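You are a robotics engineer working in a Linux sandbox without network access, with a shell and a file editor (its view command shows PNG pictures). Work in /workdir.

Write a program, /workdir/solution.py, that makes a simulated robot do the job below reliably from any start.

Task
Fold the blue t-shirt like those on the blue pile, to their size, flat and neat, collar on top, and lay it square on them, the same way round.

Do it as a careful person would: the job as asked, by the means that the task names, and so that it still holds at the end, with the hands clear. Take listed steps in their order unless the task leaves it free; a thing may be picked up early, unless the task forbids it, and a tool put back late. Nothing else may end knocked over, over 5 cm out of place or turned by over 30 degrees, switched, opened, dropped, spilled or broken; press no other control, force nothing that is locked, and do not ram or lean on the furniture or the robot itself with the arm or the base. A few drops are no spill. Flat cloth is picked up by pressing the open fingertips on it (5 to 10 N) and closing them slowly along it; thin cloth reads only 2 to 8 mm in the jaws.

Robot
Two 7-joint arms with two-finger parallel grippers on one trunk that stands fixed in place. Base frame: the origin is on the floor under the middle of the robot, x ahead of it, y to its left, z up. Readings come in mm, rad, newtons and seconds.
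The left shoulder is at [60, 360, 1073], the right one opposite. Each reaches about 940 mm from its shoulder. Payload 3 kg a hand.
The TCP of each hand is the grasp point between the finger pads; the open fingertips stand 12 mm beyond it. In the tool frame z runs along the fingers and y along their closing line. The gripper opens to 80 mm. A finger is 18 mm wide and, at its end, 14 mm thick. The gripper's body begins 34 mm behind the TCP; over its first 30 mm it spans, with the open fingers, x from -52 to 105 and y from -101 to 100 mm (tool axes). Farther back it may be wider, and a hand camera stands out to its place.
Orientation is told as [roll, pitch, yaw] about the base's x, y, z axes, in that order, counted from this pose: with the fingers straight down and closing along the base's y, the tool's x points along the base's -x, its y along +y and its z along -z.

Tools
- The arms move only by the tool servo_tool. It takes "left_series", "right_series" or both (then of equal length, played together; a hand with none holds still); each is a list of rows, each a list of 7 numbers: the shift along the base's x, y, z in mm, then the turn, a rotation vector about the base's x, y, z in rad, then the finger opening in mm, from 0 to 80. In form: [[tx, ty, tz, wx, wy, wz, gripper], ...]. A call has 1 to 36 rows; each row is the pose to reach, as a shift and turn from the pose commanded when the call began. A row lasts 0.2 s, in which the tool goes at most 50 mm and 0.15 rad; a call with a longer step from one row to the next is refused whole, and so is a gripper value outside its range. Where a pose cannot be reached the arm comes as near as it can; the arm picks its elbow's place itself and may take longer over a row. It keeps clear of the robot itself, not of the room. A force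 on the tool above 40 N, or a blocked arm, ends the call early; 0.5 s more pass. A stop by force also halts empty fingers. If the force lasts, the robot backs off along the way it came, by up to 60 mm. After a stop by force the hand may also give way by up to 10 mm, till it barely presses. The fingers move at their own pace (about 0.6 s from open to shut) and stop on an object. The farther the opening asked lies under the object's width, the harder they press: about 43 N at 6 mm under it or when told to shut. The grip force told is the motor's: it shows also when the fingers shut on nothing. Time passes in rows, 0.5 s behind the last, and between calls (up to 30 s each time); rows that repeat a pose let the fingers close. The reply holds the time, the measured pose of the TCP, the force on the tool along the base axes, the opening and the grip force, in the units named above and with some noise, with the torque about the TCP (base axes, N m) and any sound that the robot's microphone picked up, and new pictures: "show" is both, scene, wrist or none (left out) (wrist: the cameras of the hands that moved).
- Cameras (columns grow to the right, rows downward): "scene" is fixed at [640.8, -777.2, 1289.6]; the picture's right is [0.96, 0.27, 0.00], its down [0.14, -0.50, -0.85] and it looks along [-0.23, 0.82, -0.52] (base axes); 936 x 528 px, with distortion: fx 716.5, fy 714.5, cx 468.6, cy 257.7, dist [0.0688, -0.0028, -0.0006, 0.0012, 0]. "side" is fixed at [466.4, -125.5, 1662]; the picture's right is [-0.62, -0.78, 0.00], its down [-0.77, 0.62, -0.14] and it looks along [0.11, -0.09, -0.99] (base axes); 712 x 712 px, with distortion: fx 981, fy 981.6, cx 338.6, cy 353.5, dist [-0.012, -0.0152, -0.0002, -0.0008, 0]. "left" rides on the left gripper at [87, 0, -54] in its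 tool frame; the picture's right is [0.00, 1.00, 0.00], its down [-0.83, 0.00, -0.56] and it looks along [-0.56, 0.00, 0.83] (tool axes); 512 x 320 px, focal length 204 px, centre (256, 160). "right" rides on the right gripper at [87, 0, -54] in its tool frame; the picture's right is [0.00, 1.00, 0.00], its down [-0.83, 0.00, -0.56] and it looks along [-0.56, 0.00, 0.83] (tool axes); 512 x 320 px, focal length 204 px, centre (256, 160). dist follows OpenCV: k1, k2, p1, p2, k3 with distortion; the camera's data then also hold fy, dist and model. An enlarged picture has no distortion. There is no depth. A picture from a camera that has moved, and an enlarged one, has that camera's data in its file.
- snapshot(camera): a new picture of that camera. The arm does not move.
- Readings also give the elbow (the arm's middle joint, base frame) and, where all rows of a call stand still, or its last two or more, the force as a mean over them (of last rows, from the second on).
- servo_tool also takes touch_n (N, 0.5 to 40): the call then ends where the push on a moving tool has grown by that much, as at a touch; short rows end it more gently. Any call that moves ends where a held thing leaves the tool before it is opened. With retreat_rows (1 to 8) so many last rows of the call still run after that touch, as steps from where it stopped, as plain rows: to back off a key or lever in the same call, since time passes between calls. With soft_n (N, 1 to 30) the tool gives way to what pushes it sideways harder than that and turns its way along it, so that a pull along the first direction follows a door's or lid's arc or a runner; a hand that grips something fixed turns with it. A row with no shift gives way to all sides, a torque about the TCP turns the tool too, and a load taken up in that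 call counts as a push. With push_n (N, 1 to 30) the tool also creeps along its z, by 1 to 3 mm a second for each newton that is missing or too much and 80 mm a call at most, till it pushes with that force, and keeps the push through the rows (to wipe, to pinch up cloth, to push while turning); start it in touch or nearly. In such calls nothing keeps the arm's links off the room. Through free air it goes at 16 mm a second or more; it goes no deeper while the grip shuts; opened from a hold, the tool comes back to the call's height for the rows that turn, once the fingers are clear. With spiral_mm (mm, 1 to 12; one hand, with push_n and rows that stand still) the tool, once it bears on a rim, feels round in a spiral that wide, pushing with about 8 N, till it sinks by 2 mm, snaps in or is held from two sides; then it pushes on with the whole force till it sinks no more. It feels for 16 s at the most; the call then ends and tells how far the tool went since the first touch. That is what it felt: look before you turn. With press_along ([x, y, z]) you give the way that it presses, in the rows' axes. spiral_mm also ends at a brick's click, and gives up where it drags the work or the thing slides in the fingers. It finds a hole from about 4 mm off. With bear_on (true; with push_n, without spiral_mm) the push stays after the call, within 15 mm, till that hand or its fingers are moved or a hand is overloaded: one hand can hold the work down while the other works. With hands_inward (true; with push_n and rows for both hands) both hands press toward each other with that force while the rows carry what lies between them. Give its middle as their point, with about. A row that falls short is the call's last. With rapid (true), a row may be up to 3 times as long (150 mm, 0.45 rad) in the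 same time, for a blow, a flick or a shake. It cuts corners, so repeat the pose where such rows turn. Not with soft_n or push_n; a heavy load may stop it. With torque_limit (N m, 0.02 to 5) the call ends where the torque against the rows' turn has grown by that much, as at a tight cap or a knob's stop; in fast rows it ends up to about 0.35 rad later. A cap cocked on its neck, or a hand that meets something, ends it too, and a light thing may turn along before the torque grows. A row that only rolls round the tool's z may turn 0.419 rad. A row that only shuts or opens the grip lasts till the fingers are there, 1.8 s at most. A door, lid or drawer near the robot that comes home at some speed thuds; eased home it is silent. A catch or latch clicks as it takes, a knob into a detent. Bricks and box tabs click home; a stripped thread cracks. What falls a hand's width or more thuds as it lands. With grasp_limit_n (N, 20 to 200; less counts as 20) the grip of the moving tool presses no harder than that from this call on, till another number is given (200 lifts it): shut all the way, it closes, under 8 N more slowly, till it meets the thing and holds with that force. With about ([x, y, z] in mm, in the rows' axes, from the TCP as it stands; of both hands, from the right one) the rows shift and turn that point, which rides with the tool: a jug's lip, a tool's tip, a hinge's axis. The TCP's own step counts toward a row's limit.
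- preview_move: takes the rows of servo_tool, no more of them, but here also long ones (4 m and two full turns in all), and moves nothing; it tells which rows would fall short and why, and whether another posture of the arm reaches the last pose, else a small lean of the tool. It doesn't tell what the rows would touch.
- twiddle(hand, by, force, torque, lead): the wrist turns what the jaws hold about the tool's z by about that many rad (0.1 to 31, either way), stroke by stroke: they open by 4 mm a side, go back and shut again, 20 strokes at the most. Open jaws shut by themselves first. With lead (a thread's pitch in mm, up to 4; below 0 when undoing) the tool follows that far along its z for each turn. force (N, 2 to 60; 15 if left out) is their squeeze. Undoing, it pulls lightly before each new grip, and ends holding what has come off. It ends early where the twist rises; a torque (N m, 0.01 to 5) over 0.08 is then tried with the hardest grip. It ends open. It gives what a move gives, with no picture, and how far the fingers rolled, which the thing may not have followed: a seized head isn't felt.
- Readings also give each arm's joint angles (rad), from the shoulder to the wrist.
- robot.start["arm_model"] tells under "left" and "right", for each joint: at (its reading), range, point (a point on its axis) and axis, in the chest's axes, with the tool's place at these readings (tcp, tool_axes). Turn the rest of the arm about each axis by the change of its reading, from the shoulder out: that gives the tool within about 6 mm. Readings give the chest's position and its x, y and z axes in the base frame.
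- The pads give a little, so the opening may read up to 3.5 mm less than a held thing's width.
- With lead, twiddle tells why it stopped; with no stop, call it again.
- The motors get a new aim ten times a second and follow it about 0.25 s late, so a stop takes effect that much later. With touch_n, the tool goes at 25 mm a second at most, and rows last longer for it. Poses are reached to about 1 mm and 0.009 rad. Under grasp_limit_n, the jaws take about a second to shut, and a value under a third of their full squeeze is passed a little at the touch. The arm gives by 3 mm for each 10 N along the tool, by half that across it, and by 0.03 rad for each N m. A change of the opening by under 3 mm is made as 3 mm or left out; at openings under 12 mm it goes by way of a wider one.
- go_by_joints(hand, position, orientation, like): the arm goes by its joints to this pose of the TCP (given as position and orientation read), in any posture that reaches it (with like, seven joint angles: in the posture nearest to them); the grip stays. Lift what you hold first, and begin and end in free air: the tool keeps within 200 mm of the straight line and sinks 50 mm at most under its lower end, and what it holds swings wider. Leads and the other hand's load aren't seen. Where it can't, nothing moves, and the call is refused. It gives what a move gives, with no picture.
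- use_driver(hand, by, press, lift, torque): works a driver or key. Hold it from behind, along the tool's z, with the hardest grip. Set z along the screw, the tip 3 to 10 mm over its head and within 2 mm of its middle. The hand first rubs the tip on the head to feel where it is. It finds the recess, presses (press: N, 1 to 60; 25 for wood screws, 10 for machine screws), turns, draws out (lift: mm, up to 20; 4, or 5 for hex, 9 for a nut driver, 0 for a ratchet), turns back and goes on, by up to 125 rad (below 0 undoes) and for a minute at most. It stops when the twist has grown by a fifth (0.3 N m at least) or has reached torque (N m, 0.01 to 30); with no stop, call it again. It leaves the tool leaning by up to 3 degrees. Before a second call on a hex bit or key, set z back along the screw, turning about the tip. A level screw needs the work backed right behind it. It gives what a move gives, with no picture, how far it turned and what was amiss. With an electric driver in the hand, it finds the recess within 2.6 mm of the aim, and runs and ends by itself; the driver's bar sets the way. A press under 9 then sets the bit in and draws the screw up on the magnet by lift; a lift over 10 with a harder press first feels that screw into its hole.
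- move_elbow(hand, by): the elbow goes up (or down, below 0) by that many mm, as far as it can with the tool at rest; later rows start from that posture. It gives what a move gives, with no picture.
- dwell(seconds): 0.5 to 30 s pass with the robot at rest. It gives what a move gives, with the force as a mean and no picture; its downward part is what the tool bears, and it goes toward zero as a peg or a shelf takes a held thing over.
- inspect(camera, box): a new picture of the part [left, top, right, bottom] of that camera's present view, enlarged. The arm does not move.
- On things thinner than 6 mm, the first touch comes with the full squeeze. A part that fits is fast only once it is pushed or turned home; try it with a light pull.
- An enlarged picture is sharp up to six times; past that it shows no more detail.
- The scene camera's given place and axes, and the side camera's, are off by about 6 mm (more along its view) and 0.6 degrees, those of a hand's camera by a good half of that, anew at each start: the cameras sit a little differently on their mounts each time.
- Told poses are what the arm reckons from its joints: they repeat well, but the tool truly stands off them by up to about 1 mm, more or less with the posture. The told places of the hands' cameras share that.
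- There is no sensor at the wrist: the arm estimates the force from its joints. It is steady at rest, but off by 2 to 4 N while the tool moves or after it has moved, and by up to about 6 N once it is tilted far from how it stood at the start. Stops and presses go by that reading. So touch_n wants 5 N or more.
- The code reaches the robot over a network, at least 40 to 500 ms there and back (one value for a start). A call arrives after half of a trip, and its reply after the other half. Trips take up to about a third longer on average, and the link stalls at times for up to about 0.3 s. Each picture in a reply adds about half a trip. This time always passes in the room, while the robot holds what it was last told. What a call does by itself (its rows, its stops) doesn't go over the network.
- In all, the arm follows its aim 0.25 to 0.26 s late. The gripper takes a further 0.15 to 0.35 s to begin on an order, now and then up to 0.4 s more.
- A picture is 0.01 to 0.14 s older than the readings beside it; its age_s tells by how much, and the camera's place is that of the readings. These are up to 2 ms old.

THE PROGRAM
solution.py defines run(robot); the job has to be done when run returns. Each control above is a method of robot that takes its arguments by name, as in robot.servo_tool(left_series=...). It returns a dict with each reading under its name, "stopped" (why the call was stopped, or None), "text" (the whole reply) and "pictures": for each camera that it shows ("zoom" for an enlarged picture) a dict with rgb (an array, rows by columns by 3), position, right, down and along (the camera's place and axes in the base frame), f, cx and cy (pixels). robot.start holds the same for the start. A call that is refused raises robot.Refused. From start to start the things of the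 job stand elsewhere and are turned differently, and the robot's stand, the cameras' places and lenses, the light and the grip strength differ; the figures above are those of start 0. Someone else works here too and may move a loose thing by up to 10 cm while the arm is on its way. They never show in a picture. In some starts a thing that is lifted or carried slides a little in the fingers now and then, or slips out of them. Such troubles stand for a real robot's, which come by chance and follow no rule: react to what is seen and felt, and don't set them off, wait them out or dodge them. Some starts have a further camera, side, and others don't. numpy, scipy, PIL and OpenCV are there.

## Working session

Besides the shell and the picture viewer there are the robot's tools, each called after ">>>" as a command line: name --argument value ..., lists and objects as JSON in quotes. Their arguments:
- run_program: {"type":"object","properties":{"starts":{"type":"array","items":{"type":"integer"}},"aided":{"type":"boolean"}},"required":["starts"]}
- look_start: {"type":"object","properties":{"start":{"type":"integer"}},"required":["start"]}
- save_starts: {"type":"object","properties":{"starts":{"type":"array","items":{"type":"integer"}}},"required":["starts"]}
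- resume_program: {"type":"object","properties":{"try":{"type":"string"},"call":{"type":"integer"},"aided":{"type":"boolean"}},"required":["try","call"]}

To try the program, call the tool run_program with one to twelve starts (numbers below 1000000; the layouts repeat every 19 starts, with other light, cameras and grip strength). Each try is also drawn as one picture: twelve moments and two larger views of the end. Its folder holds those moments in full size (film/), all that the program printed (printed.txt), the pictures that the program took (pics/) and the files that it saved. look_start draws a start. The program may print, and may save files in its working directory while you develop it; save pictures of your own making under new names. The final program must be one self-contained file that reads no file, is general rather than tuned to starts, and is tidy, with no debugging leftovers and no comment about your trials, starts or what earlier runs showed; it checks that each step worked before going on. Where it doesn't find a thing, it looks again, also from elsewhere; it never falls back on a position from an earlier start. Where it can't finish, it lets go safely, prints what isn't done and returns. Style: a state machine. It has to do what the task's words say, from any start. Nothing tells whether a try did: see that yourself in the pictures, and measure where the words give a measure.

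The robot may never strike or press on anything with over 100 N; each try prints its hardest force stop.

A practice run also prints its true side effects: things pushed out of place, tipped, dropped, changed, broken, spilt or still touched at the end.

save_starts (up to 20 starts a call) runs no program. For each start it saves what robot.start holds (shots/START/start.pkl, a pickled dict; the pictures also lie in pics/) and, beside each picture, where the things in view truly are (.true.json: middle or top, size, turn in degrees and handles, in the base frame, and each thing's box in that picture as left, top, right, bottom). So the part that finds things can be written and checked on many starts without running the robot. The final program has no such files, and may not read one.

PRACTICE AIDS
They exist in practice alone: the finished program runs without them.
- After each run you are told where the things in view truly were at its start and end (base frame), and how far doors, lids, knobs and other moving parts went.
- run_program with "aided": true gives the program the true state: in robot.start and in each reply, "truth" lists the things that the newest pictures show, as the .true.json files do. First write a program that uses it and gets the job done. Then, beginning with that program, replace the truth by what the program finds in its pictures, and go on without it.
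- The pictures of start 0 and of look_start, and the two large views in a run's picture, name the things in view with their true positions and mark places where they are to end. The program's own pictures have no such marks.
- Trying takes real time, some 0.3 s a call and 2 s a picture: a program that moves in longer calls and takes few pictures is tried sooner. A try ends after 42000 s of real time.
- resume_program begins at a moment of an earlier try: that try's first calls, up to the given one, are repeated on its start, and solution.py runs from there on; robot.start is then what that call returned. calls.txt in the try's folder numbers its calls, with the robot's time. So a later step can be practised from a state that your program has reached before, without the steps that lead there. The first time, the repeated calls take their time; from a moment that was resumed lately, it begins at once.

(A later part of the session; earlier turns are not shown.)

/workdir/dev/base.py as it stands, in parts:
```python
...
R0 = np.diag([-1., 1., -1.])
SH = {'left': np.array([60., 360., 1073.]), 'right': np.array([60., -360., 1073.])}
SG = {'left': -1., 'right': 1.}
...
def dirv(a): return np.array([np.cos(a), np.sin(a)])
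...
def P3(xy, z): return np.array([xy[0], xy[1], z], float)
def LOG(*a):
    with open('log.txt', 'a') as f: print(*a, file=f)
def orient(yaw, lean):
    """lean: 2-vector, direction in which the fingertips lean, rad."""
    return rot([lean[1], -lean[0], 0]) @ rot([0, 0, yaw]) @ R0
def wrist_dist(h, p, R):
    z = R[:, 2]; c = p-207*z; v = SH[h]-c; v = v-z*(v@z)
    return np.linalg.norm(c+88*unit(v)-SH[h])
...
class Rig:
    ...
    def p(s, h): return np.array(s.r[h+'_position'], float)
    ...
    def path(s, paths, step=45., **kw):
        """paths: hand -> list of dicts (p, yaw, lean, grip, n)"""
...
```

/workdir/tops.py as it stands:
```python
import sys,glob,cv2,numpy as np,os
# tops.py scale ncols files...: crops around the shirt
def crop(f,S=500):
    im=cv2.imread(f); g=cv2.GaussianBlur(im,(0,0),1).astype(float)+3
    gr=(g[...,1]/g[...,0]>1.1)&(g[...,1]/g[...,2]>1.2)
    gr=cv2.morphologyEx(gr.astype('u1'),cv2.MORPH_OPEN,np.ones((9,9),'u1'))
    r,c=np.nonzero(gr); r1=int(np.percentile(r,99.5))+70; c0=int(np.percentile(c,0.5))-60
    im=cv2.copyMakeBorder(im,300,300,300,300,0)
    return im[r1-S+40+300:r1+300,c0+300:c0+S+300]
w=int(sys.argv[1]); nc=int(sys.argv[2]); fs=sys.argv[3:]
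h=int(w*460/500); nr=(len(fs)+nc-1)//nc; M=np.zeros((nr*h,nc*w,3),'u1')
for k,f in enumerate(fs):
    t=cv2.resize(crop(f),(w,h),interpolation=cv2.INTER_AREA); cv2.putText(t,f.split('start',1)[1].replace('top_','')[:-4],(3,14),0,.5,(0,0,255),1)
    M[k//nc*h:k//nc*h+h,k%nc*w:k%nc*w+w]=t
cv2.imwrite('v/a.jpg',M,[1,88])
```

```bash
cd /workdir; for d in runs/007*; do echo $d; grep -hE 'var|^L |!!|pinched|dist' $d/log.txt | cut -c1-130; tail -1 $d/log.txt; done; python3 tops.py 400 4 $(for d in runs/007*; do ls $d/top*{diag,flat}.jpg; done)
```

```text
runs/007_start1
xe 330 yc -212.0 var 0
[148/25.1] pinched | L [ 381.  479. 1100.] 80.0 [-1.  0. -1.] R [ 663. -121.  758.] 8.2 [-1. -0.  7.]
[299/53.2] pinched | L [ 381.  479. 1100.] 80.0 [-1.  1. -0.] R [ 386. -111.  755.] 4.0 [-1.  0.  8.]
L 481.2881919685517
[590/82.7] pinched | L [486. -70. 756.] 7.5 [-1. -1.  8.] R [ 440. -412.  898.] 4.0 [-0.  0.  0.]
sh dist 135.42179477469645
   !! left hand out of reach, approached as far as the arm can: row 20 (row 20: the arm would meet the other arm; short by 17.0 mm
   !! right hand out of reach, approached as far as the arm can: row 10 (row 10: the arm would meet the other arm; short by 10.0 m
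[689/118.8] pinched | L [387. -92. 863.] 0.0 [ 0. -1. -1.] R [ 474. -218.  784.] 0.0 [-0.  1.  1.]
   !! left hand out of reach, approached as far as the arm can: row 3 (row 3: the arm would meet the other arm; short by 21.0 mm a
   !! left hand out of reach, approached as far as the arm can: row 9 (row 9: the arm is stretched; short by 29.0 mm and 0.0 rad)
   truth [[456, -398, 745], [341, -486, 742], [557, -290, 756], [398, -102, 741], [371, -127, 746]] 0.47 779.0
runs/007_start14
xe 230 yc -12.0 var 1
[72/18.1] pinched | L [ 380.  480. 1100.] 79.9 [-1.  1. -1.] R [566.  87. 758.] 4.7 [-1. -1.  6.]
[247/44.5] pinched | L [ 380.  480. 1100.] 79.9 [-1.  1. -0.] R [320. 103. 757.] 3.6 [-2. -1.  7.]
L 439.12926414952824
[495/69.5] pinched | L [344.  90. 756.] 3.2 [-2.  1. 11.] R [ 339. -212.  898.] 3.2 [-0. -0. -1.]
   !! left hand out of reach, approached as far as the arm can: row 20 (row 20: joint 3, 7 at its end (1 is at the shoulder); shor
   !! left hand out of reach, approached as far as the arm can: row 1 (row 1: joint 4 at its end (1 is at the shoulder); short by 
   !! right hand out of reach, approached as far as the arm can: row 2 (row 2: joint 4 at its end (1 is at the shoulder); short by
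sh dist 128.93013612030353
   !! right hand out of reach, approached as far as the arm can: row 1 (row 1: joint 4 at its end (1 is at the shoulder); short by
   !! right hand out of reach, approached as far as the arm can: row 3 (row 3: the arm would meet the other arm; short by 11.0 mm 
[701/103.9] pinched | L [363.  57. 755.] 3.2 [-1.  0. 11.] R [ 269. -224.  792.] 0.0 [-0. -0.  1.]
   !! right hand out of reach, approached as far as the arm can: row 1 (row 1: joint 4 at its end (1 is at the shoulder); short by
   !! left hand out of reach, approached as far as the arm can: row 4 (row 4: the arm would meet the other arm; short by 36.0 mm a
   !! left hand out of reach, approached as far as the arm can: row 24 (row 24: the arm would meet the other arm; short by 5.0 mm 
   truth [[604, 117, 741], [614, 31, 753], [388, 116, 775], [555, 151, 741], [357, 187, 742]] 0.37 798.0
runs/007_start15
xe 230 yc -12.0 var 1
[132/21.9] pinched | L [ 380.  480. 1100.] 80.0 [-1.  2. -0.] R [547.  61. 760.] 5.1 [0. 0. 7.]
[302/47.1] pinched | L [ 380.  480. 1100.] 80.0 [0. 1. 0.] R [314.  94. 758.] 3.7 [ 0. -1.  6.]
L 437.50674836775875
[770/74.8] pinched | L [350.  90. 759.] 6.4 [1. 1. 7.] R [ 339. -212.  898.] 3.5 [0. 0. 0.]
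   !! left hand out of reach, approached as far as the arm can: row 18 (row 18: joint 4 at its end (1 is at the shoulder); short b
   !! right hand out of reach, approached as far as the arm can: row 1 (row 1: joint 4 at its end (1 is at the shoulder); short by
sh dist 143.31484570692595
   !! right hand out of reach, approached as far as the arm can: row 1 (row 1: joint 4 at its end (1 is at the shoulder); short by
   !! right hand out of reach, approached as far as the arm can: row 8 (row 8: the arm would meet the other arm; short by 10.0 mm 
[941/124.0] pinched | L [279.  92. 757.] 2.5 [ 1. -1.  8.] R [ 309. -179.  793.] 0.0 [-0. -0.  0.]
   truth [[575, 135, 742], [609, 62, 742], [459, 160, 741], [334, 114, 741], [292, 118, 755]] 0.35 792.0
runs/007_start18
xe 280 yc -62.0 var 2
[131/25.0] pinched | L [ 381.  479. 1100.] 80.1 [1. 2. 1.] R [545.  33. 759.] 6.8 [-2.  0.  7.]
[292/52.3] pinched | L [ 381.  479. 1100.] 80.1 [-1.  0. -1.] R [349.  42. 756.] 3.4 [ 0. -1.  7.]
L 504.63835215962627
[526/77.3] pinched | L [396. 107. 756.] 3.1 [-2. -1.  8.] R [ 389. -263.  898.] 3.1 [ 0. -1.  0.]
sh dist 126.6338422381632
   !! left hand out of reach, approached as far as the arm can: row 10 (row 10: the arm would meet the other arm; short by 20.0 mm
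   !! left hand out of reach, approached as far as the arm can: row 1 (row 1: the arm would meet the other arm; short by 10.0 mm a
[691/121.9] pinched | L [377. 171. 893.] 0.0 [-1.  1.  2.] R [446.  12. 756.] 3.4 [-1. -1.  7.]
   !! left hand out of reach, approached as far as the arm can: row 2 (row 2: the arm would meet the other arm; short by 14.0 mm a
   !! right hand out of reach, approached as far as the arm can: row 2 (row 2: the arm would meet the other arm; short by 14.0 mm 
   !! stopped in row 3 (left hand): the arm was blocked (arm near the other arm); the commanded pose is now the measured one
   truth [[660, -189, 742], [652, -261, 742], [408, -248, 764], [617, -104, 743], [432, -99, 742]] 0.4 785.0
runs/007_start5
xe 330 yc -212.0 var 1
[81/19.2] pinched | L [ 380.  480. 1100.] 79.9 [-0.  1.  2.] R [ 632. -214.  760.] 3.8 [-2. -1.  6.]
[293/50.2] pinched | L [ 380.  480. 1100.] 79.9 [1. 0. 1.] R [ 361. -113.  755.] 3.8 [-0. -3.  8.]
L 489.02478643580906
[527/75.7] pinched | L [482. -61. 756.] 2.9 [ 1. -1.  7.] R [ 439. -412.  898.] 3.6 [-1. -1.  0.]
sh dist 148.68525481701266
   !! left hand out of reach, approached as far as the arm can: row 18 (row 18: the arm would meet the other arm; short by 15.0 mm
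[642/112.3] pinched | L [376. -84. 864.] 0.0 [1. 2. 0.] R [ 493. -194.  859.] 0.0 [ 1. -2.  2.]
   truth [[439, -377, 746], [348, -488, 750], [582, -251, 749], [353, -93, 741], [374, -105, 750]] 0.49 781.0
runs/007_start6
xe 280 yc -62.0 var 1
[94/18.7] pinched | L [ 380.  479. 1100.] 79.9 [-0.  1. -2.] R [595.  -5. 757.] 4.0 [-1.  3.  6.]
[322/47.6] pinched | L [ 380.  479. 1100.] 79.9 [ 0.  1. -0.] R [360.  34. 760.] 4.0 [-1. -1.  7.]
L 426.13392866670387
[598/74.3] pinched | L [445.  23. 760.] 4.6 [-0. -0.  6.] R [ 389. -262.  898.] 3.3 [-1.  1.  0.]
sh dist 43.002122040662165
   !! left hand out of reach, approached as far as the arm can: row 11 (row 11: the arm would meet the other arm; short by 32.0 mm
   !! right hand out of reach, approached as far as the arm can: row 11 (row 11: the arm would meet the other arm; short by 23.0 m
   !! stopped in row 11 (left hand): the arm was blocked (hand on the other arm); the commanded pose is now the measured one
[783/114.2] pinched | L [368. 171. 902.] 0.0 [-1.  0.  1.] R [326.  61. 763.] 3.3 [-0. -0.  8.]
   truth [[599, -103, 742], [676, -156, 742], [573, -236, 744], [445, -81, 741], [409, -204, 751]] 0.36 786.0
runs/007_start8
xe 330 yc -112.0 var 1
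[167/23.5] pinched | L [ 380.  480. 1100.] 80.1 [ 1. -1. -3.] R [647. -48. 758.] 7.0 [0. 2. 7.]
[337/50.7] pinched | L [ 380.  480. 1100.] 80.1 [ 2. -1. -1.] R [399.   7. 759.] 3.1 [-0. -0.  7.]
L 428.02185828650624
[673/78.2] pinched | L [414. -22. 758.] 5.2 [ 1. -2.  7.] R [ 439. -312.  897.] 3.1 [ 0.  2. -1.]
sh dist 56.352861506759325
   !! left hand out of reach, approached as far as the arm can: row 14 (row 14: the arm would meet the other arm; short by 11.0 mm
   !! left hand out of reach, approached as far as the arm can: row 1 (row 1: the arm would meet the other arm; short by 9.0 mm an
[777/112.0] pinched | L [428. 104. 896.] 0.0 [ 1.  0. -2.] R [492. -14. 907.] 0.0 [-0.  1.  0.]
   !! left hand out of reach, approached as far as the arm can: row 1 (row 1: the arm is stretched; short by 12.0 mm and 0.0 rad)
   !! stopped in row 1 (left hand): the arm was blocked (arm near the other arm); the commanded pose is now the measured one
   truth [[330, -258, 740], [403, -262, 743], [558, -70, 751], [462, -30, 741], [393, 114, 742]] 0.48 777.0
runs/007_start9
xe 330 yc -12.0 var 1
   !! stopped in row 4 (right hand): the held thing left the tool; the commanded pose is now the measured one
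[73/17.1] pinched | L [ 380.  480. 1100.] 79.9 [-0. -1.  0.] R [625.  36. 759.] 7.6 [-0.  2.  3.]
[309/46.7] pinched | L [ 380.  480. 1100.] 79.9 [-1.  0.  1.] R [434.  80. 762.] 8.6 [ 0. -0.  7.]
L 439.31690044037504
[503/67.2] pinched | L [465.  90. 758.] 3.2 [-0. -0.  8.] R [ 440. -212.  897.] 5.0 [-0.  3. -0.]
sh dist 86.84080262180909
   !! left hand out of reach, approached as far as the arm can: row 12 (row 12: the arm would meet the other arm; short by 21.0 mm
   !! right hand out of reach, approached as far as the arm can: row 12 (row 12: the arm would meet the other arm; short by 9.0 mm
   !! stopped in row 12 (left hand): the force on the tool passed its limit at 49 N (the readings are from after the stop) (hand o
[633/99.9] pinched | L [472. 119. 876.] 0.0 [-1.  0. -1.] R [419.  10. 913.] 0.0 [0. 1. 1.]
   !! left hand out of reach, approached as far as the arm can: row 1 (row 1: joint 1 at its end (1 is at the shoulder); short by 
   !! left hand out of reach, approached as far as the arm can: row 2 (row 2: joint 1 at its end (1 is at the shoulder); short by 
   truth [[328, -268, 741], [448, -281, 742], [574, 36, 742], [421, -3, 741], [373, 75, 754]] 0.49 785.0
```

View /workdir/v/a.jpg

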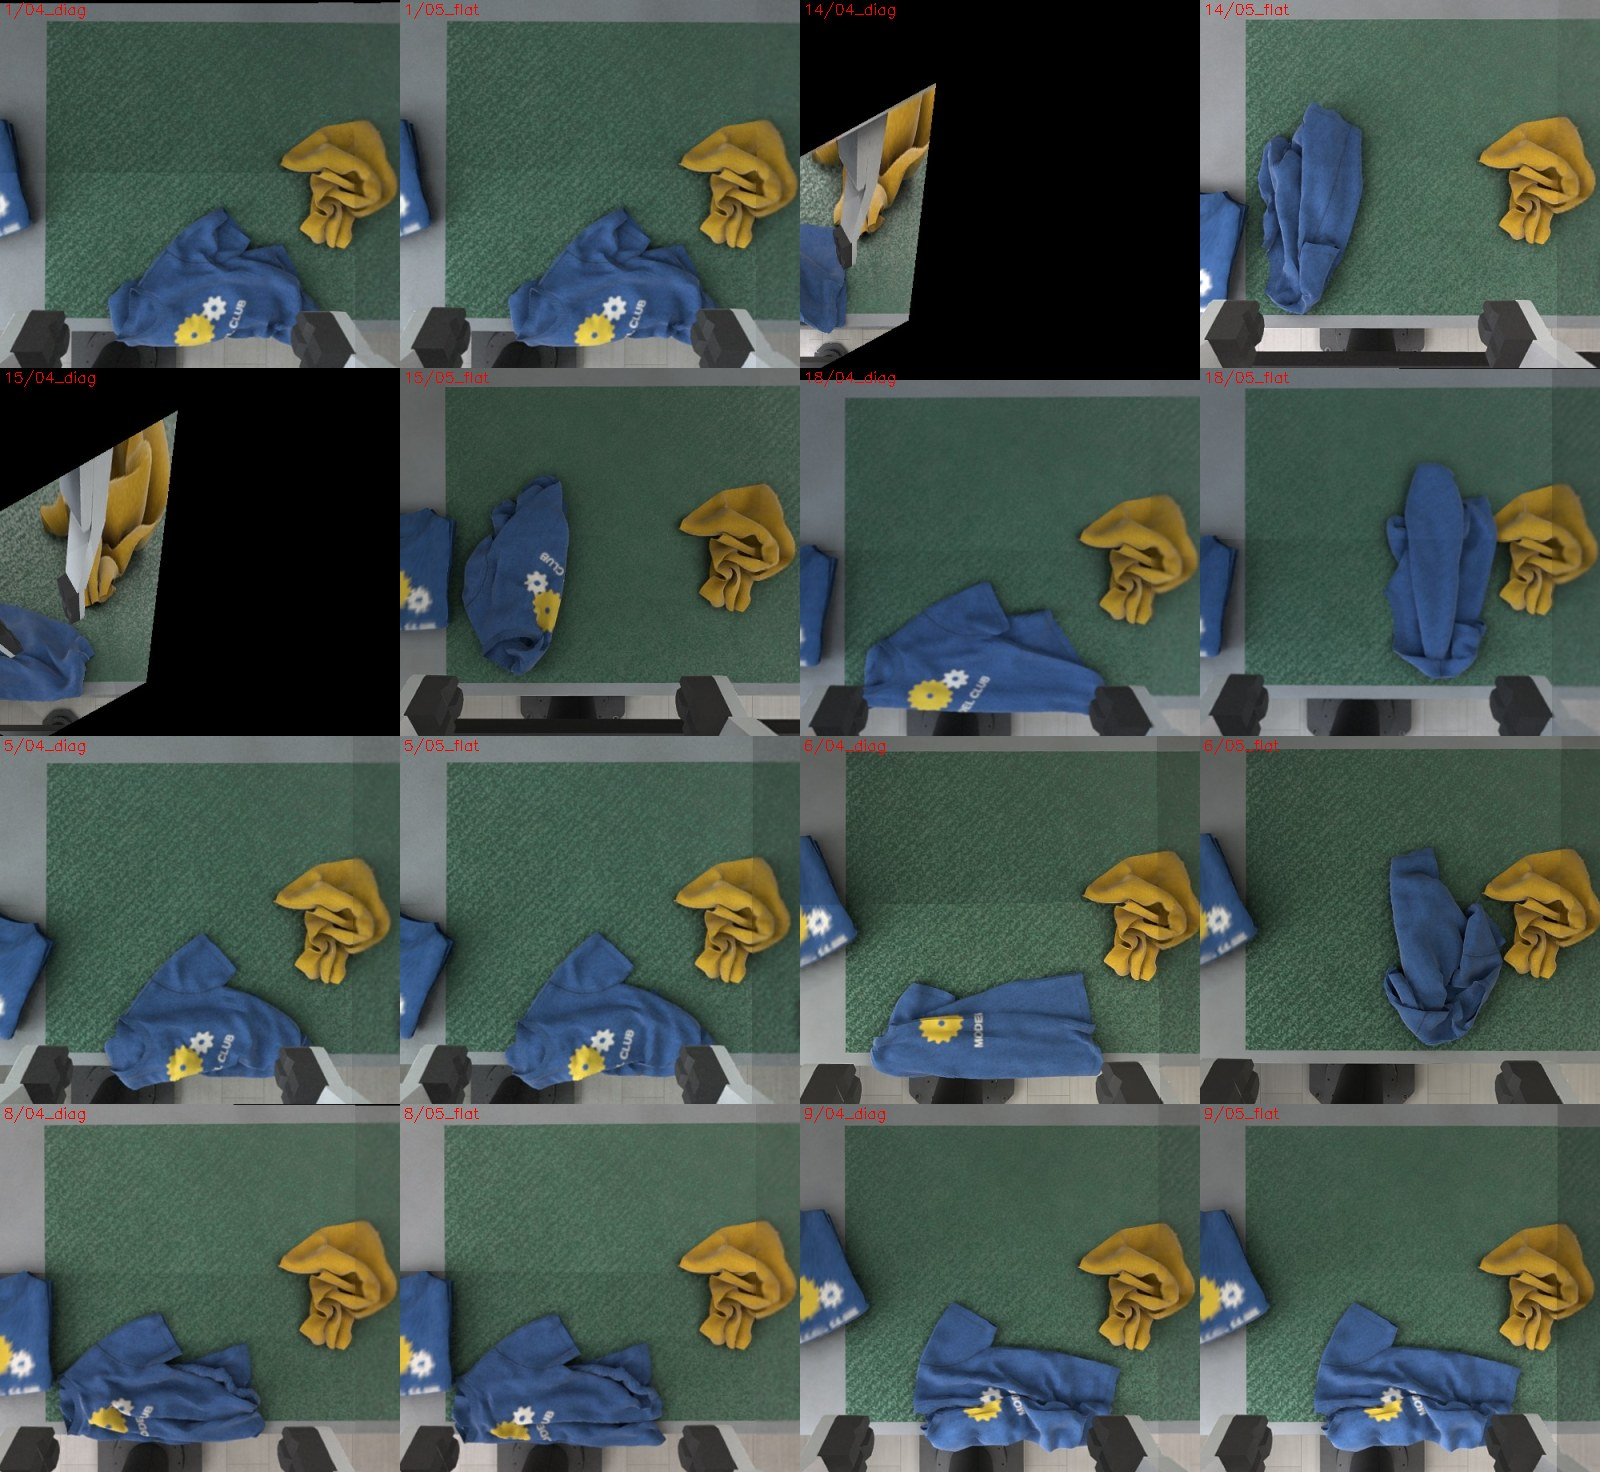

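```bash
cd /workdir
cat > dev/e6.py <<'E'
def run(robot):
    g = Rig(robot)
    def msg(r): return ' '.join(l for l in r['text'].split('\n') if 'short' in l or 'reach' in l)
    def row(h, p, yaw, lean):
        b = g.cmd[h]
        return [*map(float, np.array(p)-b[:3]), *map(float, Rot.from_matrix(orient(yaw, lean) @ orient(b[3], b[4:6]).T).as_rotvec()), 0.]
    for x, y, z in ((500, -100, 900), (300, 0, 900), (550, -250, 900), (450, -330, 900), (700, 0, 900), (500, 200, 900)):
        for phi in (np.pi/2, np.pi/2+0.45, np.pi/2-0.45, 0.4, np.pi-0.4):
            d = dirv(phi); c = np.array([x, y])
            g.path({h: [dict(p=[420, -SG[h]*300, 1000], yaw=SG[h]*np.pi/2, lean=(0, 0), grip=0)] for h in SH})
            ok = g.path({h: [dict(p=P3(c-SG[h]*d*170, z), yaw=phi-np.pi*(h == 'left'), lean=(0, 0))] for h in SH})
            out = []
            if ok:
                for t in (0, 0.2):
                    best = None
                    for sep in range(300, 50, -10):
                        r = robot.preview_move(**{h+'_series': [row(h, P3(c-SG[h]*d*sep/2, z), phi-np.pi*(h == 'left'), SG[h]*d*t)] for h in SH})
                        if 'every row' not in r['text']: break
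                        best = sep
                    out.append((t, best, msg(r)[40:85]))
            LOG(x, y, 'phi %.2f' % phi, out)
E
cat dev/base.py dev/e6.py > solution.py
```

```text
(no output)
```

>>> run_program --starts '[12]'

```text
start 12: the program ran to its end; ended at 548 s after 983 calls; force stops 0; side effects: none; picture: runs/008_start12/film.png
truly, at the start (base frame, mm): blue t-shirt middle [718.0, -219.0, 762.0], its own corners (two of the hem, then the upper outer ends) [[664.0, -233.0, 743.0], [723.0, -214.0, 742.0], [738.0, -286.0, 741.0], [696.0, -98.0, 742.0]], the middle of its top edge [769.0, -193.0, 742.0], 22% lying open; folded blue t-shirt middle [743.0, 154.0, 771.0], turned -65.0 degrees; folded blue t-shirt middle [750.0, 160.0, 750.0], turned -68.0 degrees; red pilot middle [588.0, 322.0, 758.0], turned -90.0 degrees; blue pilot middle [728.0, 322.0, 758.0], turned -90.0 degrees; wing thumb nut middle [658.0, 372.0, 746.0], turned -90.0 degrees; wing strut middle [840.0, 325.0, 792.0], turned -90.0 degrees; brass sleeve middle [728.0, 382.0, 762.0], turned -90.0 degrees; wooden propeller middle [794.0, 382.0, 768.0], turned -90.0 degrees; wing strut middle [840.0, 363.0, 792.0], turned -90.0 degrees; red tail fin middle [578.0, 412.0, 768.0], turned -82.0 degrees; brass sleeve middle [728.0, 432.0, 762.0], turned -90.0 degrees; wing thumb nut middle [658.0, 432.0, 746.0], turned -90.0 degrees; wing strut middle [840.0, 401.0, 792.0], turned -90.0 degrees; strut block middle [818.0, 382.0, 755.0], turned -90.0 degrees; yellow cloth middle [755.0, -517.0, 761.0], its own corners [[690.0, -456.0, 741.0], [644.0, -518.0, 761.0], [862.0, -594.0, 743.0], [801.0, -406.0, 743.0]], 24% lying open
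truly, at the end (base frame, mm): blue t-shirt middle [718.0, -219.0, 762.0], its own corners (two of the hem, then the upper outer ends) [[664.0, -233.0, 743.0], [723.0, -214.0, 742.0], [738.0, -286.0, 741.0], [696.0, -98.0, 742.0]], the middle of its top edge [769.0, -193.0, 742.0], 22% lying open; folded blue t-shirt middle [743.0, 154.0, 771.0], turned -65.0 degrees; folded blue t-shirt middle [750.0, 160.0, 750.0], turned -68.0 degrees; red pilot middle [588.0, 322.0, 758.0], turned -90.0 degrees; blue pilot middle [728.0, 322.0, 758.0], turned -90.0 degrees; wing thumb nut middle [658.0, 372.0, 746.0], turned -90.0 degrees; wing strut middle [840.0, 325.0, 792.0], turned -90.0 degrees; brass sleeve middle [728.0, 382.0, 762.0], turned -90.0 degrees; wooden propeller middle [794.0, 382.0, 768.0], turned -90.0 degrees; wing strut middle [840.0, 363.0, 792.0], turned -90.0 degrees; red tail fin middle [578.0, 412.0, 768.0], turned -82.0 degrees; strut block middle [818.0, 382.0, 755.0], turned -90.0 degrees; wing thumb nut middle [658.0, 432.0, 746.0], turned -90.0 degrees; brass sleeve middle [728.0, 432.0, 762.0], turned -90.0 degrees; wing strut middle [840.0, 401.0, 792.0], turned -90.0 degrees; black engine middle [553.0, 532.0, 757.0], turned -96.0 degrees
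```

```bash
cd /workdir; cut -c1-170 runs/008*/log.txt
```

```text
500 -100 phi 1.57 [(0, 70, ': the arm would meet the other arm; short by '), (0.2, 60, '')]
500 -100 phi 2.02 [(0, 140, ': the arm would meet the other arm; short by '), (0.2, 100, ': the arm would meet the other arm; short by ')]
500 -100 phi 1.12 [(0, 70, ': the arm would meet the other arm; short by '), (0.2, 60, '')]
500 -100 phi 0.40 [(0, 90, ': the arm would meet the other arm; short by '), (0.2, 60, '')]
500 -100 phi 2.74 [(0, 230, ': the arm would meet the other arm; short by '), (0.2, 140, ': the arm would meet the other arm; short by ')]
300 0 phi 1.57 [(0, 70, ': the arm would meet the other arm; short by '), (0.2, 60, '')]
300 0 phi 2.02 [(0, 180, ': the arm would meet the other arm; short by '), (0.2, None, ': joint 2, 4 at its end (1 is at the shoulder')]
300 0 phi 1.12 [(0, 140, ': the arm would meet the other arm; short by '), (0.2, None, '1: joint 2, 4 at its end (1 is at the shoulde')]
300 0 phi 0.40 [(0, 200, '1: the arm would meet the other arm; short by'), (0.2, 120, ': the arm would meet the other arm; short by ')]
300 0 phi 2.74 [(0, 220, ': the arm would meet the other arm; short by '), (0.2, 120, ': the arm would meet the other arm; short by ')]
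550 -250 phi 1.57 [(0, 160, ': the arm would meet the other arm; short by '), (0.2, 90, ': the arm would meet the other arm; short by ')]
550 -250 phi 2.02 [(0, 140, ': the arm would meet the other arm; short by '), (0.2, 60, '')]
550 -250 phi 1.12 [(0, 240, ': the arm would meet the other arm; short by '), (0.2, 180, ': the arm would meet the other arm; short by ')]
   !! left hand out of reach, approached as far as the arm can: row 13 (row 13: the arm is stretched; short by 43.0 mm and 0.087 rad)
550 -250 phi 0.40 []
550 -250 phi 2.74 [(0, 210, ': the arm would meet the other arm; short by '), (0.2, 130, ': the arm would meet the other arm; short by ')]
450 -330 phi 1.57 [(0, 210, ': the arm would meet the other arm; short by '), (0.2, 130, ': the arm would meet the other arm; short by ')]
450 -330 phi 2.02 [(0, 190, ': the arm would meet the other arm; short by '), (0.2, 140, ': the arm would meet the other arm; short by ')]
450 -330 phi 1.12 [(0, 260, ': the arm would meet the other arm; short by '), (0.2, 170, ': the arm would meet the other arm; short by ')]
   !! right hand out of reach, approached as far as the arm can: row 13 (row 13: joint 2, 4 at its end (1 is at the shoulder); short by 12.0 mm and 0.07 rad)
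450 -330 phi 0.40 []
   !! left hand out of reach, approached as far as the arm can: row 9 (row 9: the arm would meet the other arm; short by 12.0 mm and 0.017 rad)
450 -330 phi 2.74 []
700 0 phi 1.57 [(0, 100, ': the arm would meet the other arm; short by '), (0.2, 60, '')]
700 0 phi 2.02 [(0, 90, ': the arm would meet the other arm; short by '), (0.2, 60, '')]
700 0 phi 1.12 [(0, 180, ': the arm would meet the other arm; short by '), (0.2, 90, ': the arm would meet the other arm; short by ')]
   !! left hand out of reach, approached as far as the arm can: row 11 (row 11: the arm is stretched; short by 3.0 mm and 0.0 rad)
700 0 phi 0.40 []
   !! right hand out of reach, approached as far as the arm can: row 12 (row 12: the arm is stretched; short by 44.0 mm and 0.105 rad)
700 0 phi 2.74 []
500 200 phi 1.57 [(0, 200, ': the arm would meet the other arm; short by '), (0.2, 150, ': the arm would meet the other arm; short by ')]
500 200 phi 2.02 [(0, 100, ': the arm would meet the other arm; short by '), (0.2, 60, '')]
500 200 phi 1.12 [(0, 80, ': the arm would meet the other arm; short by '), (0.2, 60, '')]
500 200 phi 0.40 [(0, 120, ': the arm would meet the other arm; short by '), (0.2, 60, '')]
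500 200 phi 2.74 [(0, 130, ': the arm would meet the other arm; short by '), (0.2, 60, '')]
```

```bash
cd /workdir; cat > dev/e6.py <<'E'
import pickle
def run(robot):
    g = Rig(robot); D = []
    for x, y, z in ((500, -100, 900), (320, 0, 900), (550, -250, 900), (430, -330, 900), (680, 0, 900), (500, 220, 900)):
        for phi in (np.pi/2, np.pi/2+0.45, np.pi/2-0.45, 0.5, np.pi-0.5):
            d = dirv(phi); c = np.array([x, y]); out = []
            if any(not 250 < wrist_dist(h, P3(c-SG[h]*d*140, z), R0) < 705 for h in SH): continue
            for t in (0, 0.2):
                g.path({h: [dict(p=P3(g.cmd[h][:2]+[0, -SG[h]*60], 950)), dict(p=[450, -SG[h]*300, 1000], yaw=SG[h]*np.pi/2, lean=(0, 0), grip=0)] for h in SH})
                ok = g.path({h: [dict(p=P3(c-SG[h]*d*140, z), yaw=phi-np.pi*(h == 'left'), lean=SG[h]*d*t)] for h in SH})
                if ok: g.path({h: [dict(p=P3(c-SG[h]*d*45, z), step=5)] for h in SH})
                D.append({k: v for k, v in g.r.items() if k != 'pictures'})
                out.append((t, int(np.linalg.norm(g.p('left')-g.p('right'))), np.round(g.r['left_joint angles'], 1)[[2, 4]].tolist(), np.round(g.r['right_joint angles'], 1)[[2, 4]].tolist()))
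            LOG(x, y, 'phi %.2f' % phi, out)
    pickle.dump(D, open('D.pkl', 'wb'))
E
cat dev/base.py dev/e6.py > solution.py
```

```text
(no output)
```

>>> run_program --starts '[12]' --aided true

```text
start 12: the program ran to its end; ended at 469 s after 120 calls; force stops 0; side effects: none; picture: runs/009_start12/film.png
truly, at the start (base frame, mm): blue t-shirt middle [718.0, -219.0, 762.0], its own corners (two of the hem, then the upper outer ends) [[664.0, -233.0, 743.0], [723.0, -214.0, 742.0], [738.0, -286.0, 741.0], [696.0, -98.0, 742.0]], the middle of its top edge [769.0, -193.0, 742.0], 22% lying open; folded blue t-shirt middle [743.0, 154.0, 771.0], turned -65.0 degrees; folded blue t-shirt middle [750.0, 160.0, 750.0], turned -68.0 degrees; red pilot middle [588.0, 322.0, 758.0], turned -90.0 degrees; blue pilot middle [728.0, 322.0, 758.0], turned -90.0 degrees; wing thumb nut middle [658.0, 372.0, 746.0], turned -90.0 degrees; wing strut middle [840.0, 325.0, 792.0], turned -90.0 degrees; brass sleeve middle [728.0, 382.0, 762.0], turned -90.0 degrees; wooden propeller middle [794.0, 382.0, 768.0], turned -90.0 degrees; wing strut middle [840.0, 363.0, 792.0], turned -90.0 degrees; red tail fin middle [578.0, 412.0, 768.0], turned -82.0 degrees; brass sleeve middle [728.0, 432.0, 762.0], turned -90.0 degrees; wing thumb nut middle [658.0, 432.0, 746.0], turned -90.0 degrees; wing strut middle [840.0, 401.0, 792.0], turned -90.0 degrees; strut block middle [818.0, 382.0, 755.0], turned -90.0 degrees; yellow cloth middle [755.0, -517.0, 761.0], its own corners [[690.0, -456.0, 741.0], [644.0, -518.0, 761.0], [862.0, -594.0, 743.0], [801.0, -406.0, 743.0]], 24% lying open
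truly, at the end (base frame, mm): blue t-shirt middle [718.0, -219.0, 762.0], its own corners (two of the hem, then the upper outer ends) [[664.0, -233.0, 743.0], [723.0, -214.0, 742.0], [738.0, -286.0, 741.0], [696.0, -98.0, 742.0]], the middle of its top edge [769.0, -193.0, 742.0], 22% lying open; red pilot middle [588.0, 322.0, 758.0], turned -90.0 degrees; red tail fin middle [578.0, 412.0, 768.0], turned -82.0 degrees; wing thumb nut middle [658.0, 372.0, 746.0], turned -90.0 degrees; blue pilot middle [728.0, 322.0, 758.0], turned -90.0 degrees; folded blue t-shirt middle [743.0, 154.0, 771.0], turned -65.0 degrees; folded blue t-shirt middle [750.0, 160.0, 750.0], turned -68.0 degrees; wing thumb nut middle [658.0, 432.0, 746.0], turned -90.0 degrees; brass sleeve middle [728.0, 382.0, 762.0], turned -90.0 degrees; brass sleeve middle [728.0, 432.0, 762.0], turned -90.0 degrees; wooden propeller middle [794.0, 382.0, 768.0], turned -90.0 degrees; black engine middle [553.0, 532.0, 757.0], turned -96.0 degrees; wing strut middle [840.0, 325.0, 792.0], turned -90.0 degrees; wing strut middle [840.0, 363.0, 792.0], turned -90.0 degrees; strut block middle [818.0, 382.0, 755.0], turned -90.0 degrees; wing strut middle [840.0, 401.0, 792.0], turned -90.0 degrees
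```

```bash
cd /workdir; grep -v '!!' runs/009*/log.txt | cut -c1-170; grep '!!' runs/009*/log.txt | sed 's/[0-9.]*//g' | cut -c1-150 | sort | uniq -c
```

```text
500 -100 phi 1.57 [(0, 105, [0.9, -0.6], [0.1, -0.0]), (0.2, 89, [0.8, -0.3], [-0.0, 0.4])]
500 -100 phi 2.02 [(0, 102, [0.9, -0.6], [0.5, -0.1]), (0.2, 90, [0.8, -0.5], [0.5, 0.2])]
500 -100 phi 1.12 [(0, 103, [0.8, -0.6], [0.7, -0.1]), (0.2, 91, [0.8, -0.3], [0.6, 0.3])]
500 -100 phi 0.50 [(0, 103, [1.1, -0.9], [1.1, -0.2]), (0.2, 91, [1.1, -0.7], [1.8, 0.3])]
500 -100 phi 2.64 [(0, 102, [2.3, 0.5], [1.4, -1.1]), (0.2, 91, [2.5, 0.3], [1.4, -0.9])]
320 0 phi 1.57 [(0, 103, [1.7, -0.8], [1.8, -0.7]), (0.2, 91, [1.7, -0.8], [1.7, -0.9])]
550 -250 phi 1.57 [(0, 103, [0.3, -0.3], [1.4, -1.1]), (0.2, 92, [0.3, -0.1], [1.5, -1.0])]
550 -250 phi 2.02 [(0, 102, [0.3, -0.3], [1.4, -1.1]), (0.2, 92, [0.3, -0.2], [1.4, -1.0])]
550 -250 phi 1.12 [(0, 103, [0.3, -0.2], [1.5, -1.0]), (0.2, 93, [0.3, -0.0], [1.5, -1.1])]
550 -250 phi 2.64 [(0, 174, [0.3, -0.3], [1.4, -1.2]), (0.2, 95, [0.3, -0.4], [1.4, -1.0])]
430 -330 phi 1.57 [(0, 102, [0.4, -0.4], [1.7, -1.1]), (0.2, 91, [0.4, -0.2], [1.6, -1.1])]
430 -330 phi 2.02 [(0, 102, [0.4, -0.4], [1.7, -1.2]), (0.2, 91, [0.4, -0.4], [1.6, -1.0])]
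430 -330 phi 2.64 [(0, 179, [0.5, -0.4], [1.6, -1.2]), (0.2, 90, [0.5, -0.6], [1.6, -1.2])]
680 0 phi 1.57 [(0, 104, [0.3, -0.2], [1.2, -1.0]), (0.2, 90, [0.3, 0.0], [1.2, -1.0])]
680 0 phi 2.02 [(0, 108, [0.3, -0.2], [1.2, -1.1]), (0.2, 90, [0.3, -0.0], [1.2, -1.0])]
680 0 phi 1.12 [(0, 104, [0.3, -0.2], [1.1, -0.9]), (0.2, 91, [0.3, 0.0], [1.1, -1.0])]
500 220 phi 1.57 [(0, 105, [0.2, -0.0], [1.1, -0.9]), (0.2, 90, [0.1, 0.4], [1.1, -0.9])]
500 220 phi 2.02 [(0, 104, [0.3, 0.0], [1.1, -1.0]), (0.2, 88, [0.1, 0.4], [1.2, -1.0])]
500 220 phi 1.12 [(0, 102, [1.3, -0.5], [1.0, -0.9]), (0.2, 93, [1.4, -0.4], [1.0, -0.9])]
500 220 phi 0.50 [(0, 133, [1.6, -1.5], [0.9, -0.7]), (0.2, 89, [1.6, -1.3], [0.8, -0.8])]
      2    !! left hand out of reach, approached as far as the arm can: row  (row : the arm would meet the other arm; short by  mm and  rad)
      6    !! stopped in row  (left hand): the arm was blocked (arm near the other arm); the commanded pose is now the measured one
      2    !! stopped in row  (left hand): the arm was blocked (hand on the other arm); the commanded pose is now the measured one
```

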